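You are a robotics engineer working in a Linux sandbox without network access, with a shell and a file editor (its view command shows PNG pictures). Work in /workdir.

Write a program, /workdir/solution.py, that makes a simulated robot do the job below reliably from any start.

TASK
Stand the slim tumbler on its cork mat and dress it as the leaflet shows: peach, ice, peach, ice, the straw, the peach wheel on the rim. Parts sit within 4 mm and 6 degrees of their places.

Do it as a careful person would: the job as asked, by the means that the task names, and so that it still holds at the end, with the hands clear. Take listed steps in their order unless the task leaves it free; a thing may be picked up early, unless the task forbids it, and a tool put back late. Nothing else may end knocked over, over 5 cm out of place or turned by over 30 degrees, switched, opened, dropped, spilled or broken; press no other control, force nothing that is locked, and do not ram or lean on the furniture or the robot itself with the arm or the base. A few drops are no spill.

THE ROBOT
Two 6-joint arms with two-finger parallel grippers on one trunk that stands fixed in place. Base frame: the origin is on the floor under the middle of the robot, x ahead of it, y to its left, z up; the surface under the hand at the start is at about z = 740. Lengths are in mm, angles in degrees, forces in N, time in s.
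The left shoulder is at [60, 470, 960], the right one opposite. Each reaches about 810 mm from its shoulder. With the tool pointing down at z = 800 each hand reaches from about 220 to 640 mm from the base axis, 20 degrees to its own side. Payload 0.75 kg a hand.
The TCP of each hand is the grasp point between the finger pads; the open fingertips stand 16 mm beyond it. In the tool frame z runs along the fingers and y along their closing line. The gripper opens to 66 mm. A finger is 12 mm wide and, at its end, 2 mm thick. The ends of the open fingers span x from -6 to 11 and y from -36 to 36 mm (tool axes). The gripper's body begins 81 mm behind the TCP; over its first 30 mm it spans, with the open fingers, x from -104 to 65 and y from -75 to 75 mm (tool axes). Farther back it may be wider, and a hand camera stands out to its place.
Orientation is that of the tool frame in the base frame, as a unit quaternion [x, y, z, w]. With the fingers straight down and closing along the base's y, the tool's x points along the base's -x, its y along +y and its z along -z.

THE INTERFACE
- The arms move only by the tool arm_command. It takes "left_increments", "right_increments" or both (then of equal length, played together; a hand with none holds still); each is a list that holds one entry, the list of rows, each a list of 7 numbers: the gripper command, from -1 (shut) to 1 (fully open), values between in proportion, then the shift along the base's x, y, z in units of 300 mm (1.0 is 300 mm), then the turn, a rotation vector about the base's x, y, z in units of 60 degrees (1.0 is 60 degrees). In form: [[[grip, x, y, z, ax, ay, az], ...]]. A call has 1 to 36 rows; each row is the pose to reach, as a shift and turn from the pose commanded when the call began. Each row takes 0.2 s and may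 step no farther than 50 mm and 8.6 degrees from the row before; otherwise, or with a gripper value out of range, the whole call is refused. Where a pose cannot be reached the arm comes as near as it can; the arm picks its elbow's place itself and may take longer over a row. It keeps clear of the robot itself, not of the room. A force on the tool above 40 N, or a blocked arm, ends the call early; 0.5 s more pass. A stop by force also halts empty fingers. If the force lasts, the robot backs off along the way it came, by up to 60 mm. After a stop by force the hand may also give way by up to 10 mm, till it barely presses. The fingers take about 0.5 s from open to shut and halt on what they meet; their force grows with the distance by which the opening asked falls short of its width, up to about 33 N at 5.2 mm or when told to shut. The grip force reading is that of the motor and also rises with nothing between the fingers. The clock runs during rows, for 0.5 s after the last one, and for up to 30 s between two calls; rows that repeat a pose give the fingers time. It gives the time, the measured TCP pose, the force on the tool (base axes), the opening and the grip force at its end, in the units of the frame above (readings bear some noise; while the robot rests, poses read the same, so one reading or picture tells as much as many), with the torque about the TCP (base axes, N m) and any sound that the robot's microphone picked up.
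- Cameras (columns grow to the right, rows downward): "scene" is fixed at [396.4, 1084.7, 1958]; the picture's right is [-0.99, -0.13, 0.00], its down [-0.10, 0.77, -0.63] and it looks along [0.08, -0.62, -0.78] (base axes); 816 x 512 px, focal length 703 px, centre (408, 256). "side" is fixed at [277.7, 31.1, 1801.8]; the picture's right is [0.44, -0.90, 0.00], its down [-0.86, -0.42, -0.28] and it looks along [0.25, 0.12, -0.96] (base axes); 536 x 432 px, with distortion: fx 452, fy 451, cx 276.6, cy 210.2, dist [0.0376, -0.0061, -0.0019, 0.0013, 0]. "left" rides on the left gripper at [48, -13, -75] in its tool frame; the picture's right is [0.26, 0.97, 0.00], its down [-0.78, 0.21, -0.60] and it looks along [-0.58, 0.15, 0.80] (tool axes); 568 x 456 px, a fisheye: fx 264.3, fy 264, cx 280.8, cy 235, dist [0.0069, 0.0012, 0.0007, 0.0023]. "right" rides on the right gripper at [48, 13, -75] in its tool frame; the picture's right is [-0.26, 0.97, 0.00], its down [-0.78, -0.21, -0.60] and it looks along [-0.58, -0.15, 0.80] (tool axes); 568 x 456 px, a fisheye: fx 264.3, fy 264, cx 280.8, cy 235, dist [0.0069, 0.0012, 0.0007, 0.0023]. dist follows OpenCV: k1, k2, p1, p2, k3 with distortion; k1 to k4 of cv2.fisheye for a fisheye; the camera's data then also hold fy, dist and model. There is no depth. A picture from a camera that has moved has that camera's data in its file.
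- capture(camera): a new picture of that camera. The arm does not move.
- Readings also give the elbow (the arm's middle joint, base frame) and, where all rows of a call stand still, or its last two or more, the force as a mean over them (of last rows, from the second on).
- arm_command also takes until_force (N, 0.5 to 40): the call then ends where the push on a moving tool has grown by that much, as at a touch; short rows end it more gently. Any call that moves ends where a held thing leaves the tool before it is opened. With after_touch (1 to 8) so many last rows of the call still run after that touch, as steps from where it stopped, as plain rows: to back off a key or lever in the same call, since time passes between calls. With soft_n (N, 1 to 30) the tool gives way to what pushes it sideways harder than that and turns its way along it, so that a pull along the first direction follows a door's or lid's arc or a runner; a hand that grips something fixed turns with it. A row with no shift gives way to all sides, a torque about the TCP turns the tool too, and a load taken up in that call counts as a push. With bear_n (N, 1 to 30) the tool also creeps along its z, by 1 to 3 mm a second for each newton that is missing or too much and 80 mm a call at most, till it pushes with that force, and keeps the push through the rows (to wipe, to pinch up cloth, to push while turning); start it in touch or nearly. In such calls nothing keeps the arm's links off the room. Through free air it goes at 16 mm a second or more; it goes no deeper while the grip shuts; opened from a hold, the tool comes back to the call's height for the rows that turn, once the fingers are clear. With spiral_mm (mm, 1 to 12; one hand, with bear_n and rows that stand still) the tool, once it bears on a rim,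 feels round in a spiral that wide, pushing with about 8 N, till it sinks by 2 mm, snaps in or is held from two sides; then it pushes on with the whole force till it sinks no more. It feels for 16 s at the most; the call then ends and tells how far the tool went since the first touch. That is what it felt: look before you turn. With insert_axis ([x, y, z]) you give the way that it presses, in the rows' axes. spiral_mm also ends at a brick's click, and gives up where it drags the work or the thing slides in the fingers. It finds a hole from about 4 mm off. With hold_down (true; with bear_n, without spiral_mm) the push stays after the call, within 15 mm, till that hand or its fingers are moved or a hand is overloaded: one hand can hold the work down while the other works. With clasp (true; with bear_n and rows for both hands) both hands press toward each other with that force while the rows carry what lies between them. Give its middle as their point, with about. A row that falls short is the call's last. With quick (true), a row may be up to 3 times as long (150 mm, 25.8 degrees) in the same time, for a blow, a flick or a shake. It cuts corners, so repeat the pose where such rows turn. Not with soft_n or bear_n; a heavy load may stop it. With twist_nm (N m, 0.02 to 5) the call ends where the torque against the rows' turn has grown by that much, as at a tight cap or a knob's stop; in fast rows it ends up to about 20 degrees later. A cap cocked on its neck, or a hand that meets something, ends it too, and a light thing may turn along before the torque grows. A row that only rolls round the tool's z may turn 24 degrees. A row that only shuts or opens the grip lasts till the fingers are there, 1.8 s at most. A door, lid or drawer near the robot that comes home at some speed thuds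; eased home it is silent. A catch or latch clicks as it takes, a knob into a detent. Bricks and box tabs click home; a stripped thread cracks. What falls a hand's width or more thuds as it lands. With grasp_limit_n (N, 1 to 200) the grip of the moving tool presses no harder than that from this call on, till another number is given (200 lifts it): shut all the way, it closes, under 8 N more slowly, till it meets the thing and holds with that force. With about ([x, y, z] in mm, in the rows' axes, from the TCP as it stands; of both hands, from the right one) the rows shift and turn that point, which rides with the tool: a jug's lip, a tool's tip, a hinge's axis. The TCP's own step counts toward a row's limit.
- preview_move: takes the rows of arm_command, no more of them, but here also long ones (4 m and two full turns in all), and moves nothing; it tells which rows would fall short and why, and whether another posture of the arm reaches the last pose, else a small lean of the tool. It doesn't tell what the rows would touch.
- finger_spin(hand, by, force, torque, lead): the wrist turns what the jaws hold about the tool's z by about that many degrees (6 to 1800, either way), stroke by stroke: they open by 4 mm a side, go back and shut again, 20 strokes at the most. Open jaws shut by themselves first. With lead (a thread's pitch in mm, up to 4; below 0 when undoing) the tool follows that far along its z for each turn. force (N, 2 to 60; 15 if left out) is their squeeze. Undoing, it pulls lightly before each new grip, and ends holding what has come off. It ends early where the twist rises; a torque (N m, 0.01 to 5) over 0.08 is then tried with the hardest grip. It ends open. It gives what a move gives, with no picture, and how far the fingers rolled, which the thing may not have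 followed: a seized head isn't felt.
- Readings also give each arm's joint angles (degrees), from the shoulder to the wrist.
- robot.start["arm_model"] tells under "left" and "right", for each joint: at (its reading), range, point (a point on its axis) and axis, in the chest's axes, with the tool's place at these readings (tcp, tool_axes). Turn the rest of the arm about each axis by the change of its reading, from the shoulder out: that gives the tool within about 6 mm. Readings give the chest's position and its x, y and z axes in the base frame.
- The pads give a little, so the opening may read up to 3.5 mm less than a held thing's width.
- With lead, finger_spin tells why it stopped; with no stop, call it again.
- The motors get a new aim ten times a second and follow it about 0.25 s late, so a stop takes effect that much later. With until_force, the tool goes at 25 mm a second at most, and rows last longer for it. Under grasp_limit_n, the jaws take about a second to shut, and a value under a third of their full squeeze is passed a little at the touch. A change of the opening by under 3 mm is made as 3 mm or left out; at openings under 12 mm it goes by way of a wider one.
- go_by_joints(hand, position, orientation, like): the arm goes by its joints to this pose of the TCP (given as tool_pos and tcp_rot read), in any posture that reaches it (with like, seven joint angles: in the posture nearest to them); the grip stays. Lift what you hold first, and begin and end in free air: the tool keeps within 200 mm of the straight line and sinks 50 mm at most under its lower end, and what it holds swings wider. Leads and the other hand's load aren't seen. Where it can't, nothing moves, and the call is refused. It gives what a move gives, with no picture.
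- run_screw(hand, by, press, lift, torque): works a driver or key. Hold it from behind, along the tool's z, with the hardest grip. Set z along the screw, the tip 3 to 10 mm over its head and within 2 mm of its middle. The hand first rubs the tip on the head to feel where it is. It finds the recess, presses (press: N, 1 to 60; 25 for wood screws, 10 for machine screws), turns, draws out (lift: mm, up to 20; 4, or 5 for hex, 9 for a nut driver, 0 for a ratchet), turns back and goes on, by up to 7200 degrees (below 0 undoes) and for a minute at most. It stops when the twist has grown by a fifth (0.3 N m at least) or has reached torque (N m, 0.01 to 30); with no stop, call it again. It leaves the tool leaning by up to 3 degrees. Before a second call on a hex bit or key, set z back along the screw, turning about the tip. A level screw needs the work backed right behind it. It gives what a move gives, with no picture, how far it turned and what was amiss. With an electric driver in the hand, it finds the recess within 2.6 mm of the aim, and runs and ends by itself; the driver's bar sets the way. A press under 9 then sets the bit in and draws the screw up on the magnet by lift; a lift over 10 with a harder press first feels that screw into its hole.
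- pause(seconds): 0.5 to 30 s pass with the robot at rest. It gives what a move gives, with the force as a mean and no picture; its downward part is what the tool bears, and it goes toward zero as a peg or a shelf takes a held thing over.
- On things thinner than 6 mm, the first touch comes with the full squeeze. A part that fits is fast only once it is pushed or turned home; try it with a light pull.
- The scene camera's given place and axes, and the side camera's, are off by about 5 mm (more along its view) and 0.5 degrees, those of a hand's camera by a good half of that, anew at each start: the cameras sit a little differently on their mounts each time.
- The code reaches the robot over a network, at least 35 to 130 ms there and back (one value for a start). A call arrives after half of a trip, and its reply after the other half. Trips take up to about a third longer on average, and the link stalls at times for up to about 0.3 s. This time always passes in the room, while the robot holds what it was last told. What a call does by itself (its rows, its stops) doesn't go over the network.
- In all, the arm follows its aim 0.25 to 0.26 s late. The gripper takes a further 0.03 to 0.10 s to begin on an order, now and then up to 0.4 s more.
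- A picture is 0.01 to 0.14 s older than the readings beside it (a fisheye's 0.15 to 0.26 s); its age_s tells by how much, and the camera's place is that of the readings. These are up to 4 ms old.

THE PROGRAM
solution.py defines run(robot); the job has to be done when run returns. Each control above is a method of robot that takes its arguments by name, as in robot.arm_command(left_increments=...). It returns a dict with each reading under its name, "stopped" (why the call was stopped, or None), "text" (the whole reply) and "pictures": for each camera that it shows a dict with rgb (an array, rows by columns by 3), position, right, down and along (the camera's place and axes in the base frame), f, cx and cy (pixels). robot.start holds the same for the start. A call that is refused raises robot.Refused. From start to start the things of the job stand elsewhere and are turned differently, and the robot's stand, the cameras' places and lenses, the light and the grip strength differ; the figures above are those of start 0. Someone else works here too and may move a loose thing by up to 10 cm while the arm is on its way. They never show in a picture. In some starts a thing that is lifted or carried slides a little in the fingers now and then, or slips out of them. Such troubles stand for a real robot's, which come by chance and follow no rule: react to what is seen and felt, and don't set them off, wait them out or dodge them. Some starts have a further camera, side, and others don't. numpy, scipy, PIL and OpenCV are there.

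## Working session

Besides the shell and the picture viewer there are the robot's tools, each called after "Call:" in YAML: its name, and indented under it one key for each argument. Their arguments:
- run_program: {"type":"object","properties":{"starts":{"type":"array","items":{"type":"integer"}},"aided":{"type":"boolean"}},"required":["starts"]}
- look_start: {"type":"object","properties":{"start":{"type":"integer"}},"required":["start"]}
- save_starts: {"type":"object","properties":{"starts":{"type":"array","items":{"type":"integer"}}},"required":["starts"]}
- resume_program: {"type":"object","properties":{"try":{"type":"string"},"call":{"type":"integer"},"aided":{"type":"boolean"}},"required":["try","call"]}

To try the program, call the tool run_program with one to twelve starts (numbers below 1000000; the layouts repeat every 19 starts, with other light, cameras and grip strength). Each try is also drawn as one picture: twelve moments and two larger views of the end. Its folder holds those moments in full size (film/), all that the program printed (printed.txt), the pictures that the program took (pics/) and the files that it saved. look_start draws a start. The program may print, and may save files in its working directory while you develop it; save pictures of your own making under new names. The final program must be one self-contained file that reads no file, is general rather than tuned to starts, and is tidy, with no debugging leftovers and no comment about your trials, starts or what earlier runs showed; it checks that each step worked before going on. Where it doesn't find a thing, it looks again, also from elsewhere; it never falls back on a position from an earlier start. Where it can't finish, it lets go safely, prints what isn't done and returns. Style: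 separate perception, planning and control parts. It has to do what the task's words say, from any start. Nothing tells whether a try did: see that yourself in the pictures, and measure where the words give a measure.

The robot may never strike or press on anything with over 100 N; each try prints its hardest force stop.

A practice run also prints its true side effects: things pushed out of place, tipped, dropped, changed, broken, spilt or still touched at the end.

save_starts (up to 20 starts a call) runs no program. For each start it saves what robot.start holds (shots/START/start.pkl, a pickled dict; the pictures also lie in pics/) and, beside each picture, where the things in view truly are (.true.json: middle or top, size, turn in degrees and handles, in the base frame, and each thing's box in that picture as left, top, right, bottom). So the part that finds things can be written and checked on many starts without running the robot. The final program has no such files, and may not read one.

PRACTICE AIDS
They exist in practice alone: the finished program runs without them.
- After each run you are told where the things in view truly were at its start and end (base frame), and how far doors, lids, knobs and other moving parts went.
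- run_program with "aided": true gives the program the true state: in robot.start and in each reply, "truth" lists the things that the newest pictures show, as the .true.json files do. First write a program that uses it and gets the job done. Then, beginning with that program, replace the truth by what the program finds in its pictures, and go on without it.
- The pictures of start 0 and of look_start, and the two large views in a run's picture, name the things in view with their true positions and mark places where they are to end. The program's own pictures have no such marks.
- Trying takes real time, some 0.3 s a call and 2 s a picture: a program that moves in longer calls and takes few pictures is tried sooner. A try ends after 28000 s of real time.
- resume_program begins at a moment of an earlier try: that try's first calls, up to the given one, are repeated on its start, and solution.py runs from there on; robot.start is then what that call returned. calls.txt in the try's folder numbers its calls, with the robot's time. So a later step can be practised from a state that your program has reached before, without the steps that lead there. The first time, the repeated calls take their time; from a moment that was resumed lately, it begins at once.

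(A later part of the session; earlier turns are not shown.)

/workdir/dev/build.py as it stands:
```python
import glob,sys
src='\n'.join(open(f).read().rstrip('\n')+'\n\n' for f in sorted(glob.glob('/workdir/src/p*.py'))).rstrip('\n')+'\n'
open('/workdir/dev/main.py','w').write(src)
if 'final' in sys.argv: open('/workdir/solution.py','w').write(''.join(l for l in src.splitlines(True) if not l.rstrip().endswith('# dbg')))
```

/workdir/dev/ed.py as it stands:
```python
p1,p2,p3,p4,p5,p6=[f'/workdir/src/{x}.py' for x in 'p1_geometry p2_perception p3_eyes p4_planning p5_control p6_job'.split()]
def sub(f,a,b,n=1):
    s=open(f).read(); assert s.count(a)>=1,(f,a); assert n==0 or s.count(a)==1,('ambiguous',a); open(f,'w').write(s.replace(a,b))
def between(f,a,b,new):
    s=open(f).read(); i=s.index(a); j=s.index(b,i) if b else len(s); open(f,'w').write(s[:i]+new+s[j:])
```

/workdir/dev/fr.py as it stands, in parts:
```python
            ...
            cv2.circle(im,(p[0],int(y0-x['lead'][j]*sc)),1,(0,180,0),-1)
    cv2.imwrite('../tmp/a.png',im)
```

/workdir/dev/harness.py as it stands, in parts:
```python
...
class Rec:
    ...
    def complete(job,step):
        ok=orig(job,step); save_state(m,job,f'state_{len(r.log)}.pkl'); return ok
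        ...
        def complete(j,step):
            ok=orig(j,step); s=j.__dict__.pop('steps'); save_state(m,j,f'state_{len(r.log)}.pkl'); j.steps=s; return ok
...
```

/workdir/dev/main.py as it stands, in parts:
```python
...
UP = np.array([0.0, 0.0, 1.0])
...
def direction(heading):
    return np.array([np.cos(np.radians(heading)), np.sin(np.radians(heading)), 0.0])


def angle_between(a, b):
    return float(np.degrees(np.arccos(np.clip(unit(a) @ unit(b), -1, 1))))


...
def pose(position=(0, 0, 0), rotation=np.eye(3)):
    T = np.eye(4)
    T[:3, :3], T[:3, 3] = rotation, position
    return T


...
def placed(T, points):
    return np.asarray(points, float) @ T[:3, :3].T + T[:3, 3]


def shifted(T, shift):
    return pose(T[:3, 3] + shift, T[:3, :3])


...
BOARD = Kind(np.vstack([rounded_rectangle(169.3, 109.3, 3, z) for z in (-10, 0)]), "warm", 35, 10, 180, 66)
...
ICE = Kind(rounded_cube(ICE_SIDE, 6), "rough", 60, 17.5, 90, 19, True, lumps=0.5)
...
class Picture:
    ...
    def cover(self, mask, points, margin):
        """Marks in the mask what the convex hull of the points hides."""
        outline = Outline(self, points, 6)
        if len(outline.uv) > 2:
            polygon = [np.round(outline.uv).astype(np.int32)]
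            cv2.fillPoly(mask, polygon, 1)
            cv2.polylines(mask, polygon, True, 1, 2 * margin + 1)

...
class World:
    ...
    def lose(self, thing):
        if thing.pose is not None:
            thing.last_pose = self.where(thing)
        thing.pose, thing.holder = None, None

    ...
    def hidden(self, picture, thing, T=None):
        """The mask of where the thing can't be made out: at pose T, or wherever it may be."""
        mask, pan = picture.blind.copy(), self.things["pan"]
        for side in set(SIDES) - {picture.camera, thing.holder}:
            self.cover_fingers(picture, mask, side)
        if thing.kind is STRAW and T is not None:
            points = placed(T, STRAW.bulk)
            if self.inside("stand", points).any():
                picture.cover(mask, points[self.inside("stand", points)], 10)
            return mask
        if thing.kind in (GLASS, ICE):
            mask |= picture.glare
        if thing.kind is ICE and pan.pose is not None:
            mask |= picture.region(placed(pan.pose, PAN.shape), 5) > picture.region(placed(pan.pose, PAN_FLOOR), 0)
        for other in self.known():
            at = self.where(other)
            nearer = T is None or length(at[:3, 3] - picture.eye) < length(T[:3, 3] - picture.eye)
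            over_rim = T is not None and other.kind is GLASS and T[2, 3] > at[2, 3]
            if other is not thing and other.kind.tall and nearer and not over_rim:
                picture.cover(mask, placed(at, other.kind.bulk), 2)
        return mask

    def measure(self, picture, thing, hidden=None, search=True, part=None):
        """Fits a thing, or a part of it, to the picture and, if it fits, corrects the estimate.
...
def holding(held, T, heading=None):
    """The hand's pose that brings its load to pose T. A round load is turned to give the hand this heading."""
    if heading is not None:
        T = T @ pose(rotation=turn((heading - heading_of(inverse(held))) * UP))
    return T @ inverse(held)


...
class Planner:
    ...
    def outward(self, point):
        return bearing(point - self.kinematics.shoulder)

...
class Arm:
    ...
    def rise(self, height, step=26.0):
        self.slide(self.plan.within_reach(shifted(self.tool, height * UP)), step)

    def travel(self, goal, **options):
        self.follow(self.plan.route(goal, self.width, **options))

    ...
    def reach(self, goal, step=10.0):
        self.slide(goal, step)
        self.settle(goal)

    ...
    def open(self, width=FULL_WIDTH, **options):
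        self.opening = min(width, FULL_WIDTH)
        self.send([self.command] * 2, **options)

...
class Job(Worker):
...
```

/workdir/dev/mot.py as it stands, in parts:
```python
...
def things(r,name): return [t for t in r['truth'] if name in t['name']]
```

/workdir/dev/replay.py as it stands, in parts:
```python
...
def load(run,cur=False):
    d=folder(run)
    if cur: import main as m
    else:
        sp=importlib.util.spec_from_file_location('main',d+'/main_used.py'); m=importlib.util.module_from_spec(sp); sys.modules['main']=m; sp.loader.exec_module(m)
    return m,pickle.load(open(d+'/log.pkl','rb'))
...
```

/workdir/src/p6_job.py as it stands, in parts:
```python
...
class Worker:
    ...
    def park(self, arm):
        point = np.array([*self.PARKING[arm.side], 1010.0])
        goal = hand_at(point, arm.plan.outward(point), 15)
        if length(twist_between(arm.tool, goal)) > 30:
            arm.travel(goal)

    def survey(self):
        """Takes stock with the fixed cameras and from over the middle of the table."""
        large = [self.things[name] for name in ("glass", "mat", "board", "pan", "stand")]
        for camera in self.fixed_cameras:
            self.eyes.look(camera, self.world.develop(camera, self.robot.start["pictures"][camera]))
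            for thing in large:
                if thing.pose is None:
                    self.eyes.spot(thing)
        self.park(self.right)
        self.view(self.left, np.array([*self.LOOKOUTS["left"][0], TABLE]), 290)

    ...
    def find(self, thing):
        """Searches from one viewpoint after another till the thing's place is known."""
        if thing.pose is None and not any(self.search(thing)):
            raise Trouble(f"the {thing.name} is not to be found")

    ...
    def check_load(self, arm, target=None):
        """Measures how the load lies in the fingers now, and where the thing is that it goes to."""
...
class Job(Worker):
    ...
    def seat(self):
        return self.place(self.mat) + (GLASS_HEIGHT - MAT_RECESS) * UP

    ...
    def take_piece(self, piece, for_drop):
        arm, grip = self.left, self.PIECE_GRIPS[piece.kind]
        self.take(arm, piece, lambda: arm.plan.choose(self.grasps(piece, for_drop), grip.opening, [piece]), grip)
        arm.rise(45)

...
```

View /workdir/runs/074_start57/film.png

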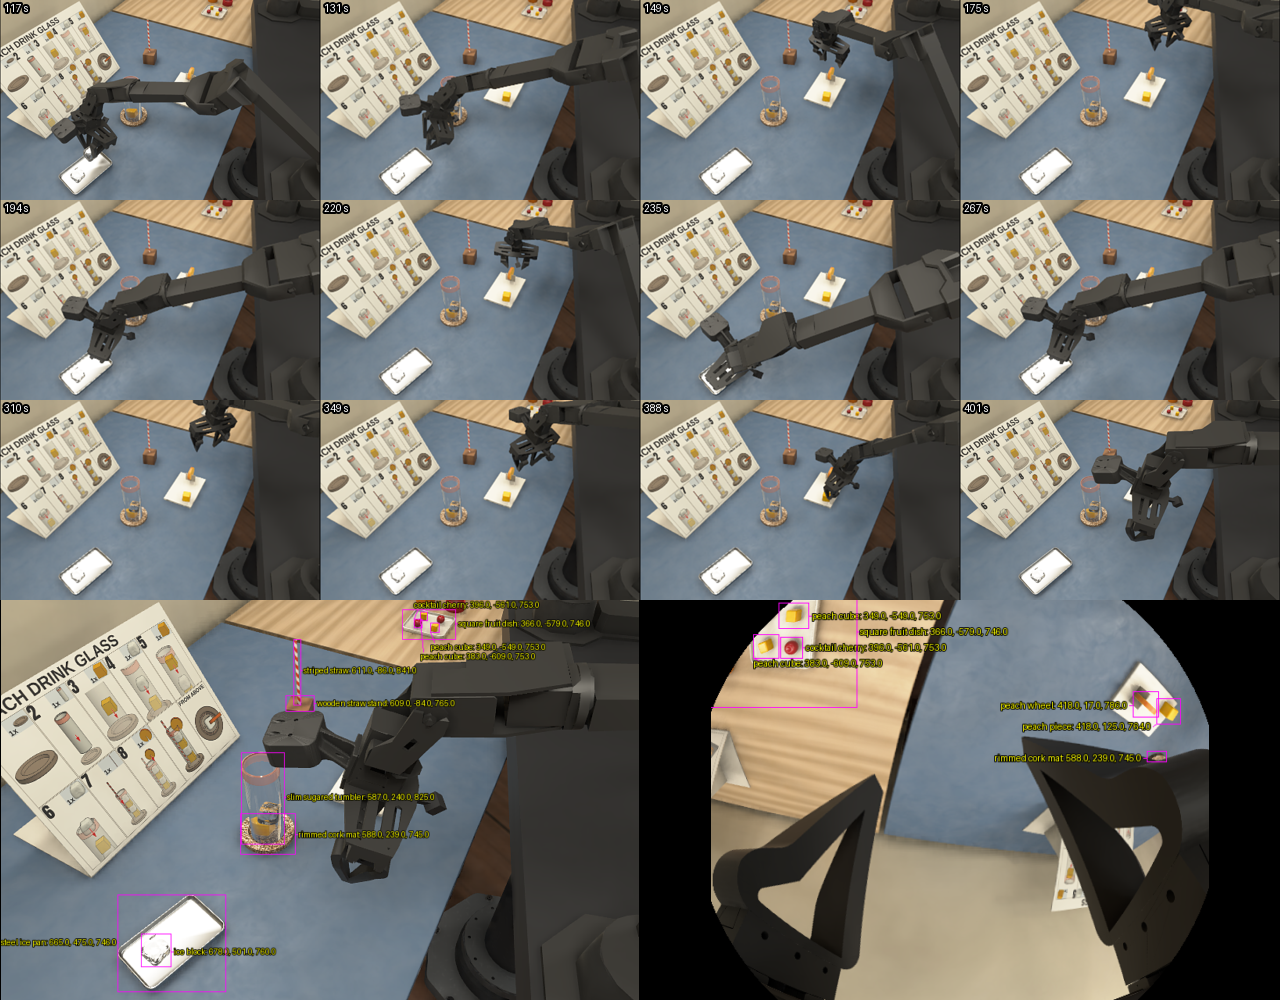

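Call:
resume_program:
  try: "071_start57"
  call: 103
  aided: true

```text
start 57: the program ran to its end; ended at 391 s after 123 calls; force stops 0; side effects: none; picture: runs/075_start57/film.png
truly, at the start (base frame, mm): rimmed cork mat middle [588.0, 239.0, 745.0], turned -75.0 degrees; slim sugared tumbler middle [538.0, 382.0, 820.0], turned -92.0 degrees; peach piece middle [418.0, 125.0, 764.0], turned -91.0 degrees; ice block middle [678.0, 501.0, 760.0], turned -112.0 degrees; peach piece middle [456.0, 69.0, 764.0], turned -111.0 degrees; ice block middle [647.0, 450.0, 760.0], turned -126.0 degrees; peach wheel middle [418.0, 17.0, 786.0], turned -103.0 degrees; striped straw middle [611.0, -86.0, 841.0], turned -90.0 degrees; garnish board middle [430.0, 65.0, 761.0], turned -103.0 degrees; wooden straw stand middle [609.0, -84.0, 765.0], turned -90.0 degrees
truly, at the end (base frame, mm): rimmed cork mat middle [588.0, 239.0, 745.0], turned -75.0 degrees; slim sugared tumbler middle [587.0, 240.0, 825.0], turned -105.0 degrees; peach piece middle [417.0, 125.0, 764.0], turned -92.0 degrees; ice block middle [678.0, 501.0, 760.0], turned -112.0 degrees; ice block middle [587.0, 235.0, 802.0], turned -76.0 degrees; peach wheel middle [416.0, 17.0, 786.0], turned -104.0 degrees; striped straw middle [611.0, -86.0, 841.0], turned -90.0 degrees; peach cube middle [349.0, -549.0, 753.0], turned -105.0 degrees; cocktail cherry middle [396.0, -561.0, 753.0], turned -78.0 degrees; square fruit dish middle [366.0, -579.0, 746.0], turned -105.0 degrees; peach cube middle [383.0, -609.0, 753.0], turned -87.0 degrees; steel ice pan middle [665.0, 475.0, 746.0], turned -120.0 degrees; wooden straw stand middle [609.0, -84.0, 765.0], turned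 -90.0 degrees
[15] Trying again, as the ice 1 is not where it was.
[30] Trying again, as the ice 1 is not where it was.
[40] Trying again, as the ice 1 is not where it was.
[50] Trying again, as the ice 1 is not where it was.
[69] Trying again, as the ice 1 is not where it was.
[89] Trying again, as the ice 1 is not where it was.
[109] Trying again, as the ice 1 is not where it was.
[119] Trying again, as the ice 1 is not where it was.
[119] Not done: ice 1
calls 123 pics 56 cpu 32
```

```bash
cd /workdir && cat > dev/x_fall.py <<'E'
"""stages a piece behind the mat, then runs the first steps of the job"""
import harness, numpy as np
def stage(name,far,aside,swing,last=5):
    def entry(r):
        import main as m
        job=m.Job(r); arm=job.left; job.complete(job.survey); job.find(job.mat); job.find(job.glass)
        piece=job.things[name]; job.find(piece)
        out=arm.plan.outward(job.seat()); p=job.seat()*[1,1,0]+far*m.direction(out)+aside*m.direction(out+90)
        grasps=job.grasps
        job.grasps=lambda *a:[o for o in grasps(*a) if 40<m.angle_between(-o[1][:3,2],m.UP)<46]
        job.take_piece(piece,False); del job.grasps; job.check_load(arm)
        goal=m.holding(piece.pose,m.pose(p+(m.TABLE+1-piece.kind.bulk[:,2].min())*m.UP),arm.plan.outward(p)+swing)
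        arm.travel(m.shifted(goal,20*m.UP)); arm.reach(goal,6.); arm.open(); job.world.lose(piece); arm.rise(60)
        piece.last_pose=m.pose(job.seat()+[0,75,50]); m.print('staged',p); job.park(arm)
        twin=job.things[name[:-1]+'2']; job.find(twin)
        steps=job.steps; job.steps=lambda:steps()[1:last]; job.run()
    return entry
E
cat > solution.py <<'F'
import sys; sys.path.insert(0,'/workdir/dev')
import harness,x_fall
def run(robot): harness.run(robot,x_fall.stage('ice 1',118,75,10,4))
F
cd dev; python - <<'E'
from replay import *
import cv2
st,log=pickle.load(open('../runs/075_start57/log.pkl','rb'))
ims=[]
for k in (10,15,27,30,37,40,47,50,66,69,116,119):
    j=max(i for i in range(k) if log[i][0]=='capture'); im=np.ascontiguousarray(list(log[j][2]['pictures'].values())[0]['rgb'][:,:,::-1]); im=cv2.resize(im,(398,320)); cv2.putText(im,str(j+1),(5,20),0,.7,(255,255,255),2); ims.append(im)
cv2.imwrite('../tmp/a.png',np.vstack([np.hstack(ims[i:i+4]) for i in (0,4,8)]))
E
```

```text
(no output)
```

Call:
run_program:
  starts: [0]
  aided: true

```text
start 0: the program ran to its end; ended at 320 s after 242 calls; force stops 0; side effects: none; picture: runs/076_start0/film.png
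truly, at the start (base frame, mm): rimmed cork mat middle [588.0, 239.0, 745.0], turned -75.0 degrees; slim sugared tumbler middle [538.0, 382.0, 820.0], turned -92.0 degrees; peach piece middle [418.0, 125.0, 764.0], turned -91.0 degrees; ice block middle [678.0, 501.0, 760.0], turned -112.0 degrees; peach piece middle [456.0, 69.0, 764.0], turned -111.0 degrees; ice block middle [647.0, 450.0, 760.0], turned -126.0 degrees; peach wheel middle [418.0, 17.0, 786.0], turned -103.0 degrees; striped straw middle [611.0, -86.0, 841.0], turned -90.0 degrees; garnish board middle [430.0, 65.0, 761.0], turned -103.0 degrees
truly, at the end (base frame, mm): rimmed cork mat middle [588.0, 239.0, 745.0], turned -75.0 degrees; slim sugared tumbler middle [587.0, 238.0, 825.0], turned -105.0 degrees; peach piece middle [418.0, 125.0, 764.0], turned -91.0 degrees; ice block middle [590.0, 235.0, 803.0], turned -25.0 degrees; peach piece middle [587.0, 235.0, 773.0], turned -22.0 degrees; ice block middle [647.0, 450.0, 760.0], turned -126.0 degrees; peach wheel middle [418.0, 17.0, 786.0], turned -103.0 degrees; striped straw middle [611.0, -86.0, 841.0], turned -90.0 degrees; peach cube middle [349.0, -549.0, 753.0], turned -105.0 degrees; cocktail cherry middle [396.0, -561.0, 753.0], turned -78.0 degrees; square fruit dish middle [366.0, -579.0, 746.0], turned -105.0 degrees; peach cube middle [383.0, -609.0, 753.0], turned -87.0 degrees; steel ice pan middle [665.0, 475.0, 746.0], turned -120.0 degrees; wooden straw stand middle [609.0, -84.0, 765.0], turned -90.0 degrees
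calls 242 pics 64 cpu 22
```

View /workdir/tmp/a.png

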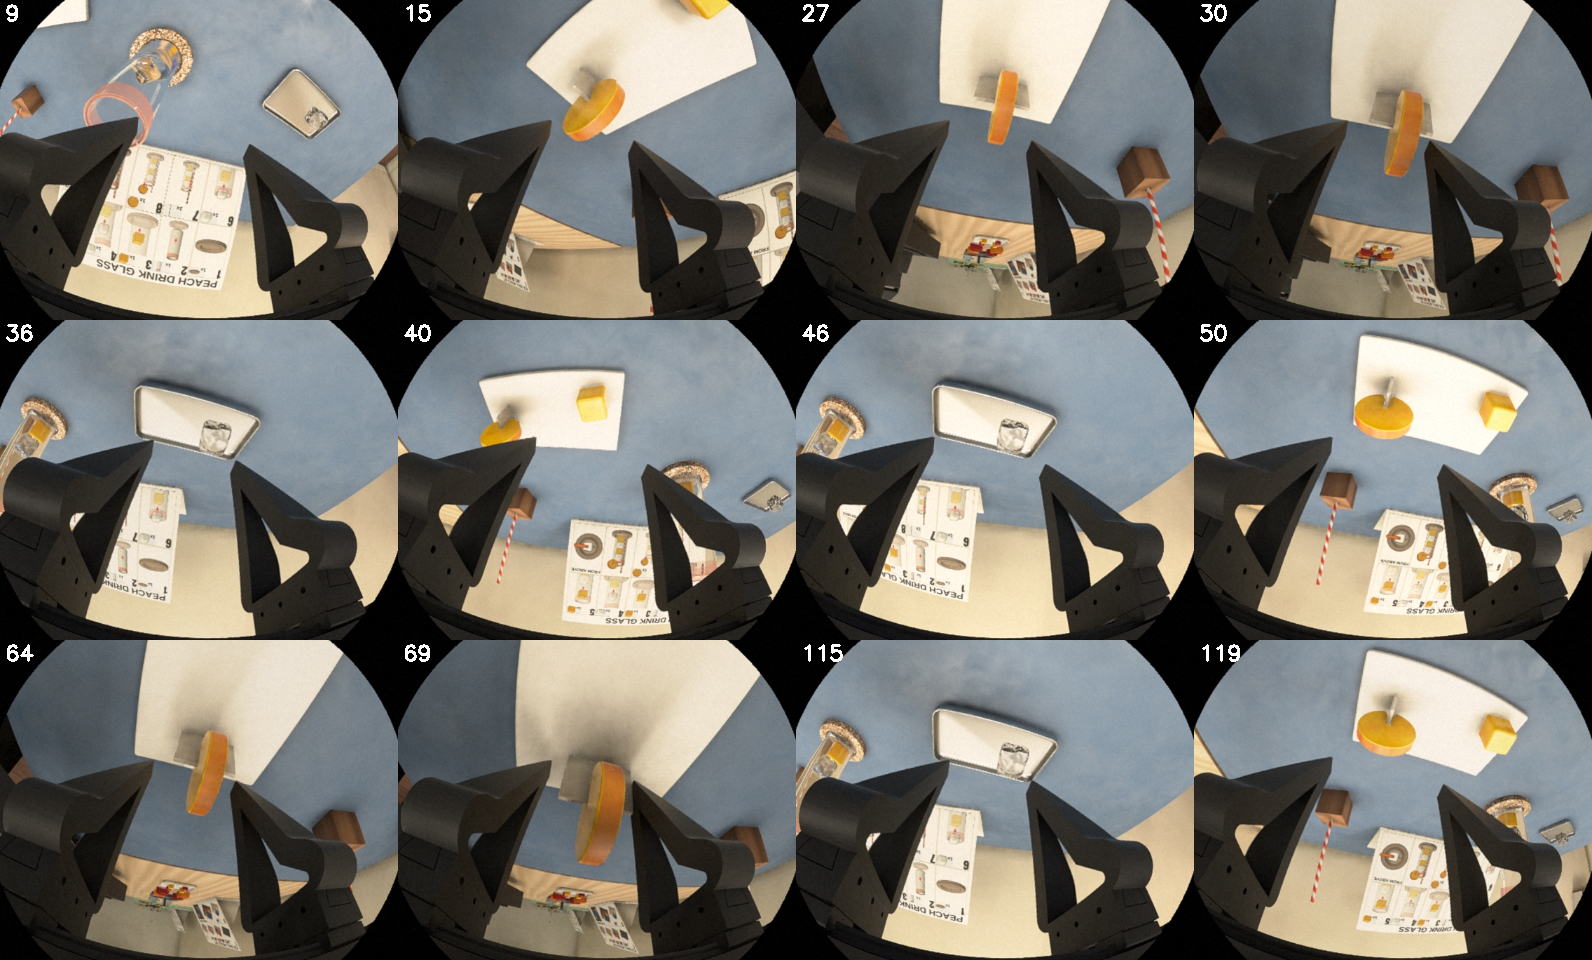

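```bash
cd /workdir && cat runs/076_start0/dbg.txt | cut -c1-150
```

```text
[23] took ice 1 off [ 0.5  0.4 -0.7] width 31.8
[35] staged [727.6 260.2   0. ]
[48] took glass off [ 0.3 -0.2 -1.1] width 57.0
[77] glass offset [-0.2  0.6 -0.2]
[96] took peach 1 off [-0.5  0.5  0.1] width 27.3
[113] in glass peach 1 0.67 (array([   0.4,   -3.5, -131.4]), -21)
[133] took glass off [-0.2  0.6 -0.8] width 57.3
[159] took ice 1 off [-0.7 -1.  -1.1] width 31.5
[182] took glass off [-0.8  0.5 -0.6] width 57.3
[208] glass offset [-0.7 -1.2  0. ]
[219] took ice 1 off [-0.1  0.1 -0.2] width 30.3
[238] in glass ice 1 0.58 (array([   4.2,   -1.5, -101.1]), -23)
```

View /workdir/runs/076_start0/film.png

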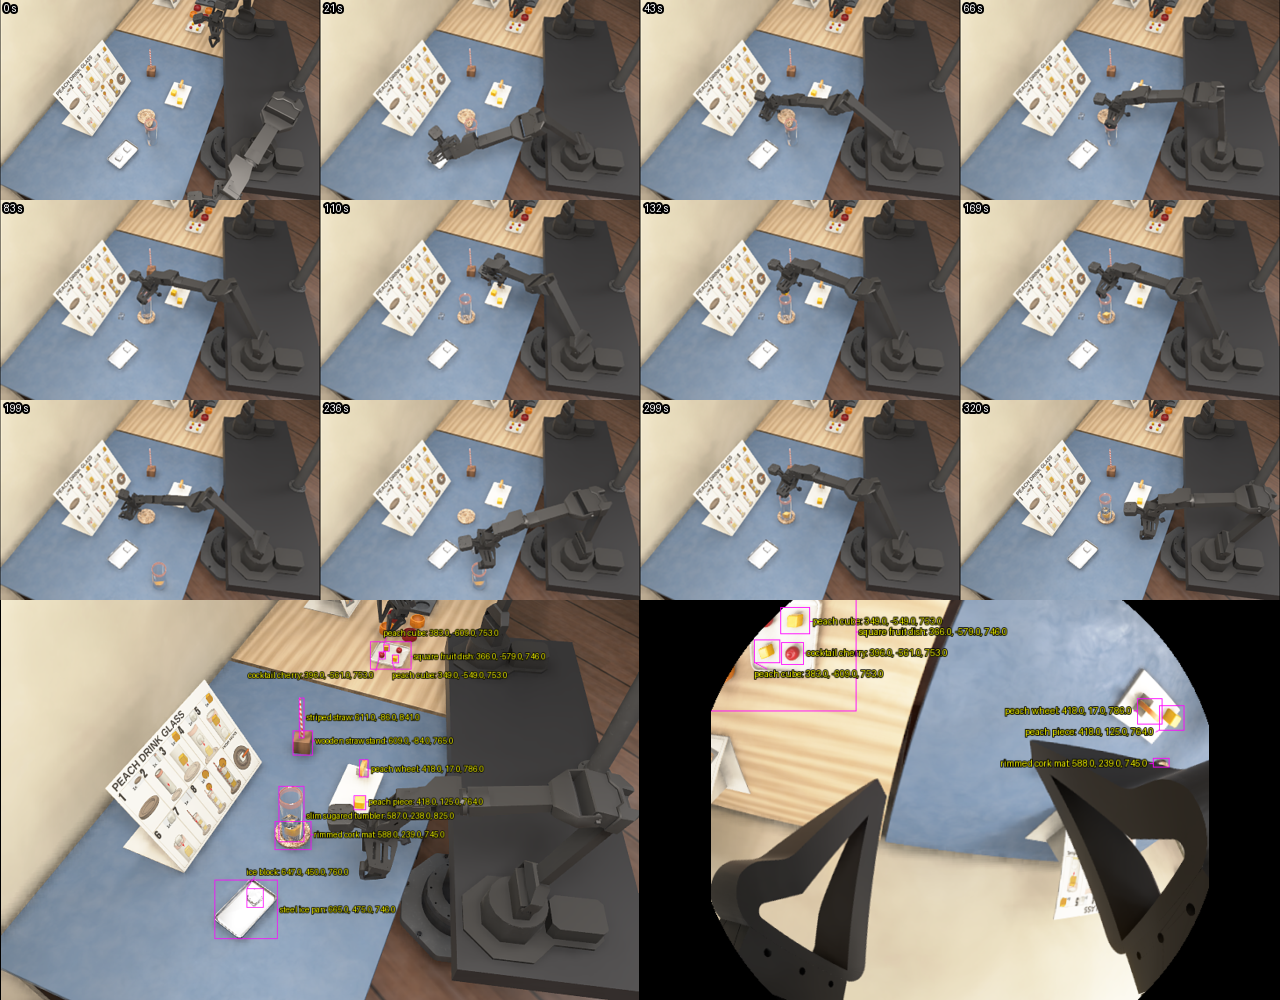

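```bash
cd /workdir && python - <<'E'
import sys; sys.path.insert(0,'dev')
from ed import *
sub(p2,'''            if other is not thing and other.kind.tall and nearer and not over_rim:
                picture.cover(mask, placed(at, other.kind.bulk), 2)
''','''            if other is not thing and other.kind.tall and nearer and not over_rim:
                picture.cover(mask, placed(at, other.kind.bulk), 2)
            if other.kind is BOARD and thing.kind is ICE and T is None:     # the wheel's holder looks like ice
                picture.cover(mask, placed(at, np.vstack([BOARD.shape, BOARD.shape + 25 * UP])), 2)
''')
E
python dev/build.py; cat > solution.py <<'F'
import sys; sys.path.insert(0,'/workdir/dev')
import harness,x_fall
def run(robot): harness.run(robot,x_fall.stage('peach 1',85,5,-25,3))
F
```

```text
(no output)
```

Call:
run_program:
  starts: [3,7]
  aided: true

```text
start 3: the program ran to its end; ended at 369 s after 309 calls; force stops 0; side effects: none; picture: runs/077_start3/film.png
truly, at the start (base frame, mm): rimmed cork mat middle [563.0, 213.0, 745.0], turned -118.0 degrees; slim sugared tumbler middle [519.0, 400.0, 820.0], turned -82.0 degrees; peach piece middle [405.0, 117.0, 764.0], turned -127.0 degrees; ice block middle [598.0, 549.0, 760.0], turned -62.0 degrees; peach piece middle [403.0, 49.0, 764.0], turned -147.0 degrees; ice block middle [618.0, 493.0, 760.0], turned -76.0 degrees; peach wheel middle [342.0, 29.0, 786.0], turned -139.0 degrees; striped straw middle [495.0, -83.0, 841.0], turned -134.0 degrees; garnish board middle [380.0, 62.0, 761.0], turned -139.0 degrees; wooden straw stand middle [494.0, -80.0, 765.0], turned -134.0 degrees
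truly, at the end (base frame, mm): rimmed cork mat middle [563.0, 213.0, 745.0], turned -118.0 degrees; slim sugared tumbler middle [471.0, 364.0, 769.0], turned -136.0 degrees; peach piece middle [405.0, 117.0, 764.0], turned -127.0 degrees; ice block middle [598.0, 549.0, 760.0], turned -62.0 degrees; peach piece middle [641.0, 179.0, 754.0], turned -52.0 degrees; ice block middle [618.0, 493.0, 760.0], turned -76.0 degrees; peach wheel middle [342.0, 29.0, 786.0], turned -139.0 degrees; striped straw middle [495.0, -83.0, 841.0], turned -134.0 degrees; peach cube middle [349.0, -549.0, 753.0], turned -105.0 degrees; steel ice pan middle [610.0, 523.0, 746.0], turned -70.0 degrees; cocktail cherry middle [396.0, -561.0, 753.0], turned -78.0 degrees; square fruit dish middle [366.0, -579.0, 746.0], turned -105.0 degrees; peach cube middle [383.0, -609.0, 753.0], turned -87.0 degrees; wooden straw stand middle [494.0, -80.0, 765.0], turned -134.0 degrees
  STOP stopped in row 7 (left hand): the held thing left the tool; the commanded pose is now the measured one
[120] Trying again, as the left arm was stopped: stopped in row 7 (left hand): the held thing left the tool; the commanded pose is now the measured one.
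[148] Trying again, as the glass is not to be found.
[175] Trying again, as the glass is not to be found.
[201] Trying again, as the glass is not to be found.
[227] Trying again, as the glass is not to be found.
[253] Trying again, as the glass is not to be found.
[279] Trying again, as the glass is not to be found.
[305] Trying again, as the glass is not to be found.
[305] Not done: peach 1
calls 309 pics 164 cpu 51

start 7: the program ran to its end; ended at 305 s after 231 calls; force stops 0; side effects: none; picture: runs/077_start7/film.png
truly, at the start (base frame, mm): rimmed cork mat middle [543.0, 218.0, 745.0], turned -120.0 degrees; slim sugared tumbler middle [612.0, 392.0, 820.0], turned -141.0 degrees; peach piece middle [388.0, 139.0, 764.0], turned -111.0 degrees; ice block middle [515.0, 537.0, 760.0], turned -92.0 degrees; peach piece middle [405.0, 74.0, 764.0], turned -131.0 degrees; ice block middle [504.0, 479.0, 760.0], turned -106.0 degrees; peach wheel middle [351.0, 37.0, 786.0], turned -123.0 degrees; striped straw middle [469.0, -64.0, 841.0], turned -137.0 degrees; garnish board middle [378.0, 79.0, 761.0], turned -123.0 degrees; wooden straw stand middle [469.0, -61.0, 765.0], turned -137.0 degrees; steel ice pan middle [512.0, 509.0, 746.0], turned -100.0 degrees
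truly, at the end (base frame, mm): rimmed cork mat middle [542.0, 218.0, 745.0], turned -120.0 degrees; slim sugared tumbler middle [544.0, 218.0, 825.0], turned -164.0 degrees; peach piece middle [388.0, 139.0, 764.0], turned -111.0 degrees; ice block middle [515.0, 537.0, 760.0], turned -92.0 degrees; peach piece middle [544.0, 216.0, 777.0], turned -15.0 degrees; ice block middle [504.0, 479.0, 760.0], turned -106.0 degrees; peach wheel middle [351.0, 37.0, 786.0], turned -123.0 degrees; striped straw middle [469.0, -64.0, 841.0], turned -137.0 degrees; steel ice pan middle [512.0, 509.0, 746.0], turned -100.0 degrees; peach cube middle [349.0, -548.0, 753.0], turned -105.0 degrees; cocktail cherry middle [396.0, -561.0, 753.0], turned -78.0 degrees; square fruit dish middle [366.0, -579.0, 746.0], turned -105.0 degrees; peach cube middle [384.0, -609.0, 753.0], turned -87.0 degrees; wooden straw stand middle [469.0, -61.0, 765.0], turned -137.0 degrees
[102] slid? glass True
[183] Trying again, as the glass is not in the middle of its mat.
calls 231 pics 55 cpu 20
```

```bash
cd /workdir/dev && cat ../runs/077_start3/dbg.txt | head -12 | cut -c1-150; cat ../runs/077_start7/dbg.txt | cut -c1-150; python - <<'E'
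import pickle,numpy as np,cv2
np.set_printoptions(precision=1,suppress=True,linewidth=170)
ims=[]
for run,a,b in (('077_start3',110,123),('077_start7',92,112)):
    st,log=pickle.load(open(f'../runs/{run}/log.pkl','rb')); print(run)
    for k,(n,kw,r) in enumerate(log,1):
        if a<=k<=b:
            if n=='capture':
                print(k,'cap',[(t['centre'],t['tilt']) for t in r['truth'] if 'tumbler' in t['name']])
                if (run[-1]=='3' and k>116) or (run[-1]=='7' and 100<k<104):
                    im=np.ascontiguousarray(list(r['pictures'].values())[0]['rgb'][:,:,::-1]); cv2.putText(im,run[-1]+' '+str(k),(5,20),0,.7,(255,255,255),2); ims.append(im)
            else: print(k,len(kw['left_increments'][0]),r['t'],r['left_tool_pos'],r['left_grip_width'],r['left_finger_force'],r['left_force'],kw.get('grasp_limit_n'),r['stopped'] and r['text'][-200:].replace('\n',' ')[:0], [l for l in r['text'].split('\n') if 'sound' in l or 'thud' in l])
cv2.imwrite('../tmp/a.png',np.hstack(ims[:3]))
E
```

```text
[24] took peach 1 off [ 0.5 -0.3  0.3] width 25.9
[33] staged [634.9 173.7   0. ]
[48] took glass off [0.6 0.7 1. ] width 57.6
[81] glass offset [-0.2  0.3 -0.2]
[117] took glass off [-1.5 -0.6 -0.8] width 57.6
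[120] Trying again, as the left arm was stopped: stopped in row 7 (left hand): the held thing left the tool; the commanded pose is now the measured on
[148] Trying again, as the glass is not to be found.
[175] Trying again, as the glass is not to be found.
[201] Trying again, as the glass is not to be found.
[227] Trying again, as the glass is not to be found.
[253] Trying again, as the glass is not to be found.
[279] Trying again, as the glass is not to be found.
[21] took peach 1 off [ 0.2 -1.2  1.2] width 26.7
[34] staged [616.6 180.2   0. ]
[49] took glass off [-0.   0.6 -0. ] width 57.1
[73] glass offset [0.  0.1 0.3]
[100] took glass off [-0.2  0.1  0.3] width 57.1
[102] slid? glass True
[134] took peach 1 off [ 0.8 -0.2 -0.6] width 26.0
[155] took glass off [-0.9  0.2  0.1] width 57.1
[183] glass offset [ 1.9 -0.7 -0.4]
[183] Trying again, as the glass is not in the middle of its mat.
[203] took peach 1 off [-0.3 -0.2  0.3] width 26.0
[227] in glass peach 1 0.51 (array([  -0.4,   -2.9, -130.7]), -18)
077_start3
110 2 152.8 [560.4, 210.6, 888.1] 65.9 0.0 [-2.5, 1.3, 2.7] None None []
111 2 153.8 [562.7, 209.2, 891.6] 65.9 0.0 [-11.7, 6.7, -0.7] None None []
112 2 154.7 [560.6, 210.0, 888.7] 65.9 0.1 [3.1, -1.7, 3.6] None None []
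113 cap [([562.0, 213.0, 825.0], 0)]
114 2 155.8 [561.9, 208.5, 891.7] 65.9 0.1 [14.4, -7.1, -2.4] None None []
115 2 156.8 [560.2, 210.0, 888.4] 65.9 0.0 [2.4, -0.4, 3.8] None None []
116 3 158.2 [559.2, 208.8, 888.4] 57.6 23.7 [-1.5, 1.6, 4.7] 25 None []
117 2 159.1 [559.3, 208.8, 888.4] 57.6 24.3 [-1.5, -0.1, 3.0] None None []
118 5 160.7 [558.7, 209.4, 908.0] 57.6 24.6 [2.3, -1.0, -10.0] None None []
119 cap [([561.0, 213.0, 845.0], 0)]
120 17 164.0 [526.0, 377.0, 918.9] 0.0 6.5 [-1.4, 0.7, -1.5] None  []
121 cap [([471.0, 364.0, 769.0], 90)]
122 2 165.4 [526.0, 376.9, 919.0] 10.1 0.1 [-1.0, -0.1, -0.9] None None []
123 11 168.3 [447.5, 395.7, 1044.6] 10.1 0.1 [11.0, -2.9, 1.0] None None []
077_start7
92 5 135.0 [542.8, 217.6, 891.5] 65.9 0.0 [0.6, -0.7, 2.7] None None []
93 2 136.0 [544.2, 216.7, 893.8] 65.9 0.1 [-1.1, 0.4, -5.1] None None []
94 2 137.0 [542.0, 216.3, 892.8] 65.9 0.1 [9.4, -5.4, -3.0] None None []
95 2 138.0 [541.9, 220.1, 890.5] 65.9 0.1 [12.6, -5.3, -1.6] None None []
96 2 139.0 [544.5, 218.1, 894.6] 65.9 0.1 [-4.7, 3.0, -3.4] None None []
97 2 140.0 [542.5, 218.1, 892.8] 65.9 0.1 [4.9, -2.6, -1.6] None None []
98 cap [([543.0, 218.0, 825.0], 0)]
99 3 141.8 [542.1, 217.9, 892.5] 57.1 23.4 [8.7, -4.4, 0.9] 25 None []
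100 2 142.8 [542.0, 217.9, 892.5] 57.1 23.2 [8.3, -3.8, 0.6] None None []
101 5 144.3 [541.8, 217.7, 915.8] 57.1 23.6 [2.0, -1.6, -7.0] None None []
102 cap [([541.0, 219.0, 825.0], 0)]
103 18 149.0 [404.4, 563.2, 930.1] 57.1 23.0 [10.7, 1.3, -3.0] None None []
104 6 150.8 [407.0, 563.5, 912.5] 57.1 23.2 [0.8, -1.3, 2.9] None None []
105 2 151.8 [407.3, 565.5, 909.9] 57.1 23.2 [0.9, 0.6, 4.1] None None []
106 2 152.8 [407.3, 565.6, 910.0] 57.1 23.0 [5.1, 2.9, -1.2] None None []
107 2 153.8 [406.4, 564.7, 909.7] 57.1 23.4 [8.4, 2.9, -4.2] None None []
108 2 154.8 [404.9, 563.6, 910.1] 65.9 0.1 [9.0, 2.4, -1.4] None None []
109 5 156.4 [408.6, 560.9, 969.8] 65.9 0.0 [1.7, 1.2, -5.4] None None []
110 26 162.3 [624.9, 187.9, 841.7] 65.9 0.1 [1.0, -1.1, 3.4] None None []
111 cap [([406.0, 561.0, 820.0], 0)]
112 4 163.9 [627.3, 185.3, 817.2] 40.5 0.1 [1.0, -0.2, 2.4] None None []
```

View /workdir/tmp/a.png

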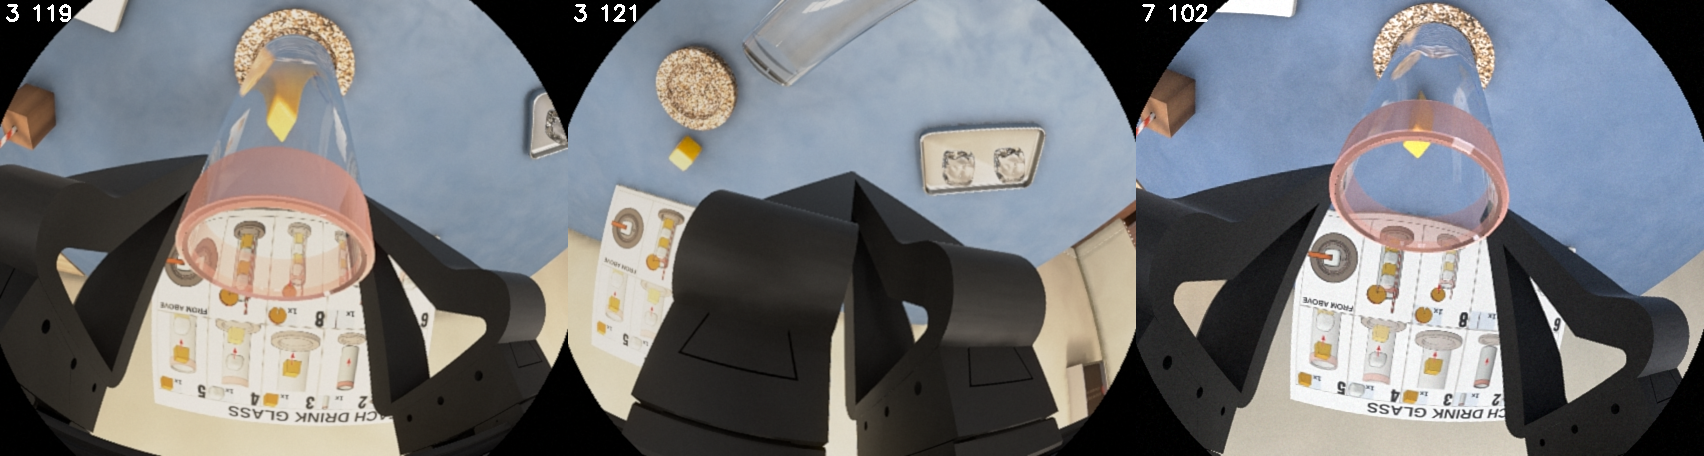

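```bash
cd /workdir/dev && grep -H "slid?" ../runs/0[5-7]*/dbg.txt | sed 's/..\/runs\///; s/\/dbg.txt//' | tr '\n' ';'; echo; cat > slides.py <<'E'
"""slides.py: how far held glass and pieces truly moved in the tool frame during each hold"""
import sys,pickle,glob,numpy as np
from scipy.spatial.transform import Rotation as R
for d in sorted(glob.glob('/workdir/runs/0[5-7]*')):
    if d.split('/')[-1]<sys.argv[1]: continue
    try: st,log=pickle.load(open(d+'/log.pkl','rb'))
    except Exception: continue
    if not st.get('truth'): continue
    last=st; lastcap=None; hold=None; out=[]
    for k,(n,kw,r) in enumerate(log,1):
        if isinstance(r,tuple): continue
        if n=='capture':
            if kw['camera']!='left': continue
            rel={}
            for t in r['truth']:
                v=np.array(t['centre'])-last['left_tool_pos']; nm=t['name'].split()[-1]
                if nm in('tumbler','piece','block') and (nm not in rel or np.linalg.norm(v)<np.linalg.norm(rel[nm])): rel[nm]=v
            lastcap={a:R.from_quat(last['left_tcp_rot']).inv().apply(b) for a,b in rel.items()}
            if hold and hold[0] in lastcap: hold[2].append(lastcap[hold[0]]-hold[1])
            continue
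        last=r
        if n!='arm_command' or 'left_increments' not in kw: continue
        g=kw['left_increments'][0][0][0]; lim=kw.get('grasp_limit_n')
        if lim in(25,12,3) and g==-1 and lastcap:
            nm={25:'tumbler',12:'block',3:'piece'}[lim]
            if nm in lastcap: hold=(nm,lastcap[nm],[],k)
        elif hold and g>-1:
            m=max(hold[2],key=lambda v:np.hypot(v[0],v[2])) if hold[2] else np.zeros(3)
            e=np.hypot(m[0],m[2]); out.append(f"{hold[0][0]}{e:.0f}"+(f"@{hold[3]}" if e>5.5 else '')); hold=None
    if out: print(d.split('/')[-1],' '.join(out))
E
python slides.py 056
```

```text
058_start18:[29] slid? glass False;058_start18:[31] slid? glass False;058_start18:[38] slid? glass False;058_start18:[44] slid? glass False;059_start18:[26] slid? glass False;059_start18:[28] slid? glass False;059_start18:[31] slid? glass False;059_start18:[33] slid? glass False;059_start19:[463] slid? wheel True;060_start24:[394] slid? wheel True;060_start24:[399] slid? wheel True;068_start1:[56] slid? glass True;070_start7:[21] slid? glass True;070_start7:[23] slid? glass True;077_start7:[102] slid? glass True;
058_start10 t2 p3 b2 p2 b5
058_start13 t1 p2 b3 p2 b1
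058_start14 t2 p2 b4 p1 b3
058_start15 t2 p2 b3 p3 b1
058_start16 t1 p4
058_start17 t3 p3 b1 p2 b4
058_start18 t4 p3 b3 p2 b2
059_start13 t4 p2 b3 p1 b5
059_start16 t1 p2 b4 p6@155 b4
059_start18 t1 p3 b2 p2 b2
059_start19 t2 p6@63 b5 p2 b4
059_start20 t3 t4 p2 b8@158 p3 b2
059_start21 t1 p7@69 b3 p1 b3
059_start22 t3 p3 b4 p2 b3
059_start23 t4 p2 b2 p2 b4
060_start24 t1 p2 b5 p3 b5
060_start25 t4 p1 b4 p3 b2
060_start26 t1 t1 t3 p3 b6@191 p7@234 b6@291
060_start27 t3 p12@59 b4 p1 b2
060_start28 t1 p4 b3 p1 b6@187
060_start29 t1 p4 b6@107 p1 b3
060_start30 t2 p11@56 b5 p4 b4
060_start31 t2 p4 b9@100 p3 b5
061_start20 t2 p3 b7@114 p2 b3
061_start24 t2 p2 b3 p2 b3
061_start27 t2 p7@53 b2 p1 b3
061_start28 t1 p3 b5 t3 p3 b8@261
061_start32 t1 p1 b4 p2 b1
061_start33 t1 p2 b5 p3 b2
062_start20 t1 p3 b5 p2 b3
062_start33 t1 p3 b3 p3 b1
062_start34 t2 p5 b2 p4 b2
062_start35 t4 p3 b0 b6@149 p5 b1
065_start20 t4 t1 p6@88 b4 p3 b3
065_start34 t3 p2 b2 p3 b3
065_start36 t1 t1 t3 p2 b1 p2 b2
065_start37 t2 p1 b3 p2 b2
068_start1 t0 t25@53 p6@94 b6@135 p2 b6@222
068_start10 t1 t2 p6@102 b2 p3 b2
068_start2 t1 p9@54 b4 p2 b2
068_start3 t6@15 p3 b3 t1 p2 b5
068_start5 t2 p4 b3 p2 b7@166
068_start6 t1 p2 b2 p3 b1
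068_start8 t3 p11@64 b7@106 p1 b3
068_start9 t1 p3 b3 p2 b4
069_start0 t1 p5 b6@93 p3 b3
069_start12 t1 t1 p8@123 b12@160 p5 b4
069_start14 t1 p3 b4 p2 b3
069_start4 t2 t1 p2 b4 p2 b5
069_start5 t3 t1 p3 b4 p2 b8@199
069_start9 t1 p3 b3 p1 b5
070_start11 t1 p10@56 b4 p1 b6@165 t1
070_start13 t1 p2 b6@104 p3 b2
070_start16 t1 p4 b5 p6@124 b3
070_start2 t4 t1 p8@88 b4 p3 b3
070_start7 t30@18 p2 b9@96 p10@144 b2
072_start57 t3 p5 b211@97 b4 b4 p2 b3
076_start0 b5 t1 p5 t1 b3 t2 b4
077_start3 p1 t3 t100@116
077_start7 p2 t1 t23@99 p1 t2 p4
```

```bash
cd /workdir/dev && python - <<'E'
import pickle,numpy as np
np.set_printoptions(precision=1,suppress=True,linewidth=170)
for run,a,b,nm in (('070_start7',17,36,'tumbler'),('068_start1',52,70,'tumbler'),('069_start12',158,176,'block'),('068_start8',63,84,'piece'),('060_start27',58,72,'piece')):
    st,log=pickle.load(open(f'../runs/{run}/log.pkl','rb')); print(run); last=st
    for k,(n,kw,r) in enumerate(log,1):
        if n!='capture': last=r
        if a<=k<=b and n=='capture':
            t=min((t for t in r['truth'] if nm in t['name']),key=lambda t:np.linalg.norm(np.array(t['centre'])-last['left_tool_pos']))
            print('  ',k,last['t'],t['centre'],t['tilt'],'rel',np.array(t['centre'])-last['left_tool_pos'],last['left_grip_width'],last['left_finger_force'])
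E
grep -h "Try" ../runs/068_start3/dbg.txt ../runs/070_start7/dbg.txt ../runs/068_start1/dbg.txt
```

```text
070_start7
   17 25.0 [612.0, 392.0, 820.0] 0 rel [  0.7  -2.8 -69.2] 65.9 0.0
   21 29.3 [606.0, 393.0, 821.0] 1 rel [ -5.1  -1.6 -93.4] 57.1 23.4
   23 33.8 [546.0, 219.0, 837.0] 1 rel [ -4.2   3.3 -99.3] 57.1 23.3
   26 36.3 [545.0, 217.0, 837.0] 0 rel [ -5.3   4.3 -99.1] 57.1 22.6
   29 38.6 [544.0, 218.0, 832.0] 0 rel [ -5.9   4.8 -99.1] 57.1 23.1
068_start1
   52 58.3 [578.0, 269.0, 825.0] 0 rel [  0.3  -3.9 -65.9] 65.9 0.2
   56 62.7 [579.0, 269.0, 825.0] 0 rel [  0.8  -3.9 -91. ] 57.1 23.1
   58 64.5 [580.0, 266.0, 841.0] 0 rel [  1.   -3.6 -91.2] 57.1 23.4
   61 66.8 [581.0, 267.0, 838.0] 0 rel [  0.9  -2.7 -90.6] 57.1 23.4
   64 69.0 [582.0, 267.0, 834.0] 0 rel [  1.5  -3.  -91.3] 57.1 23.1
069_start12
   163 186.7 [722.0, 583.0, 806.0] 8 rel [ 8.6 -2.2 -0.6] 30.0 10.4
   165 192.1 [593.0, 277.0, 966.0] 5 rel [ 6.3 -8.7 -3.8] 30.0 10.2
   169 196.1 [589.0, 278.0, 933.0] 4 rel [ 6.  -9.7 -3.8] 30.0 10.2
   173 199.4 [590.0, 279.0, 933.0] 4 rel [ 6.1 -9.5 -3.8] 30.0 10.4
068_start8
   67 85.9 [496.0, 33.0, 809.0] 8 rel [  4.6   3.  -18.7] 26.6 4.3
   69 90.9 [596.0, 264.0, 954.0] 1 rel [ -0.8   2.4 -19.9] 26.6 4.1
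   77 98.4 [595.0, 262.0, 931.0] 3 rel [  0.5   2.3 -20.4] 26.6 4.4
   82 102.6 [595.0, 263.0, 930.0] 4 rel [  1.    2.7 -20.2] 26.6 4.6
060_start27
   58 87.6 [492.0, 36.0, 764.0] 0 rel [  3.9   4.  -14.5] 40.3 0.2
   62 93.3 [494.0, 34.0, 810.0] 8 rel [  4.3   3.3 -16.9] 27.0 3.2
   64 98.3 [602.0, 263.0, 949.0] 1 rel [  1.2   2.5 -21.5] 27.0 2.6
   67 101.1 [598.0, 262.0, 929.0] 2 rel [  1.4   2.7 -21.9] 27.0 3.2
   69 102.7 [598.0, 262.0, 930.0] 3 rel [  2.1   2.1 -21.8] 27.0 3.3
[42] Trying again, as the glass is not in the middle of its mat.
```

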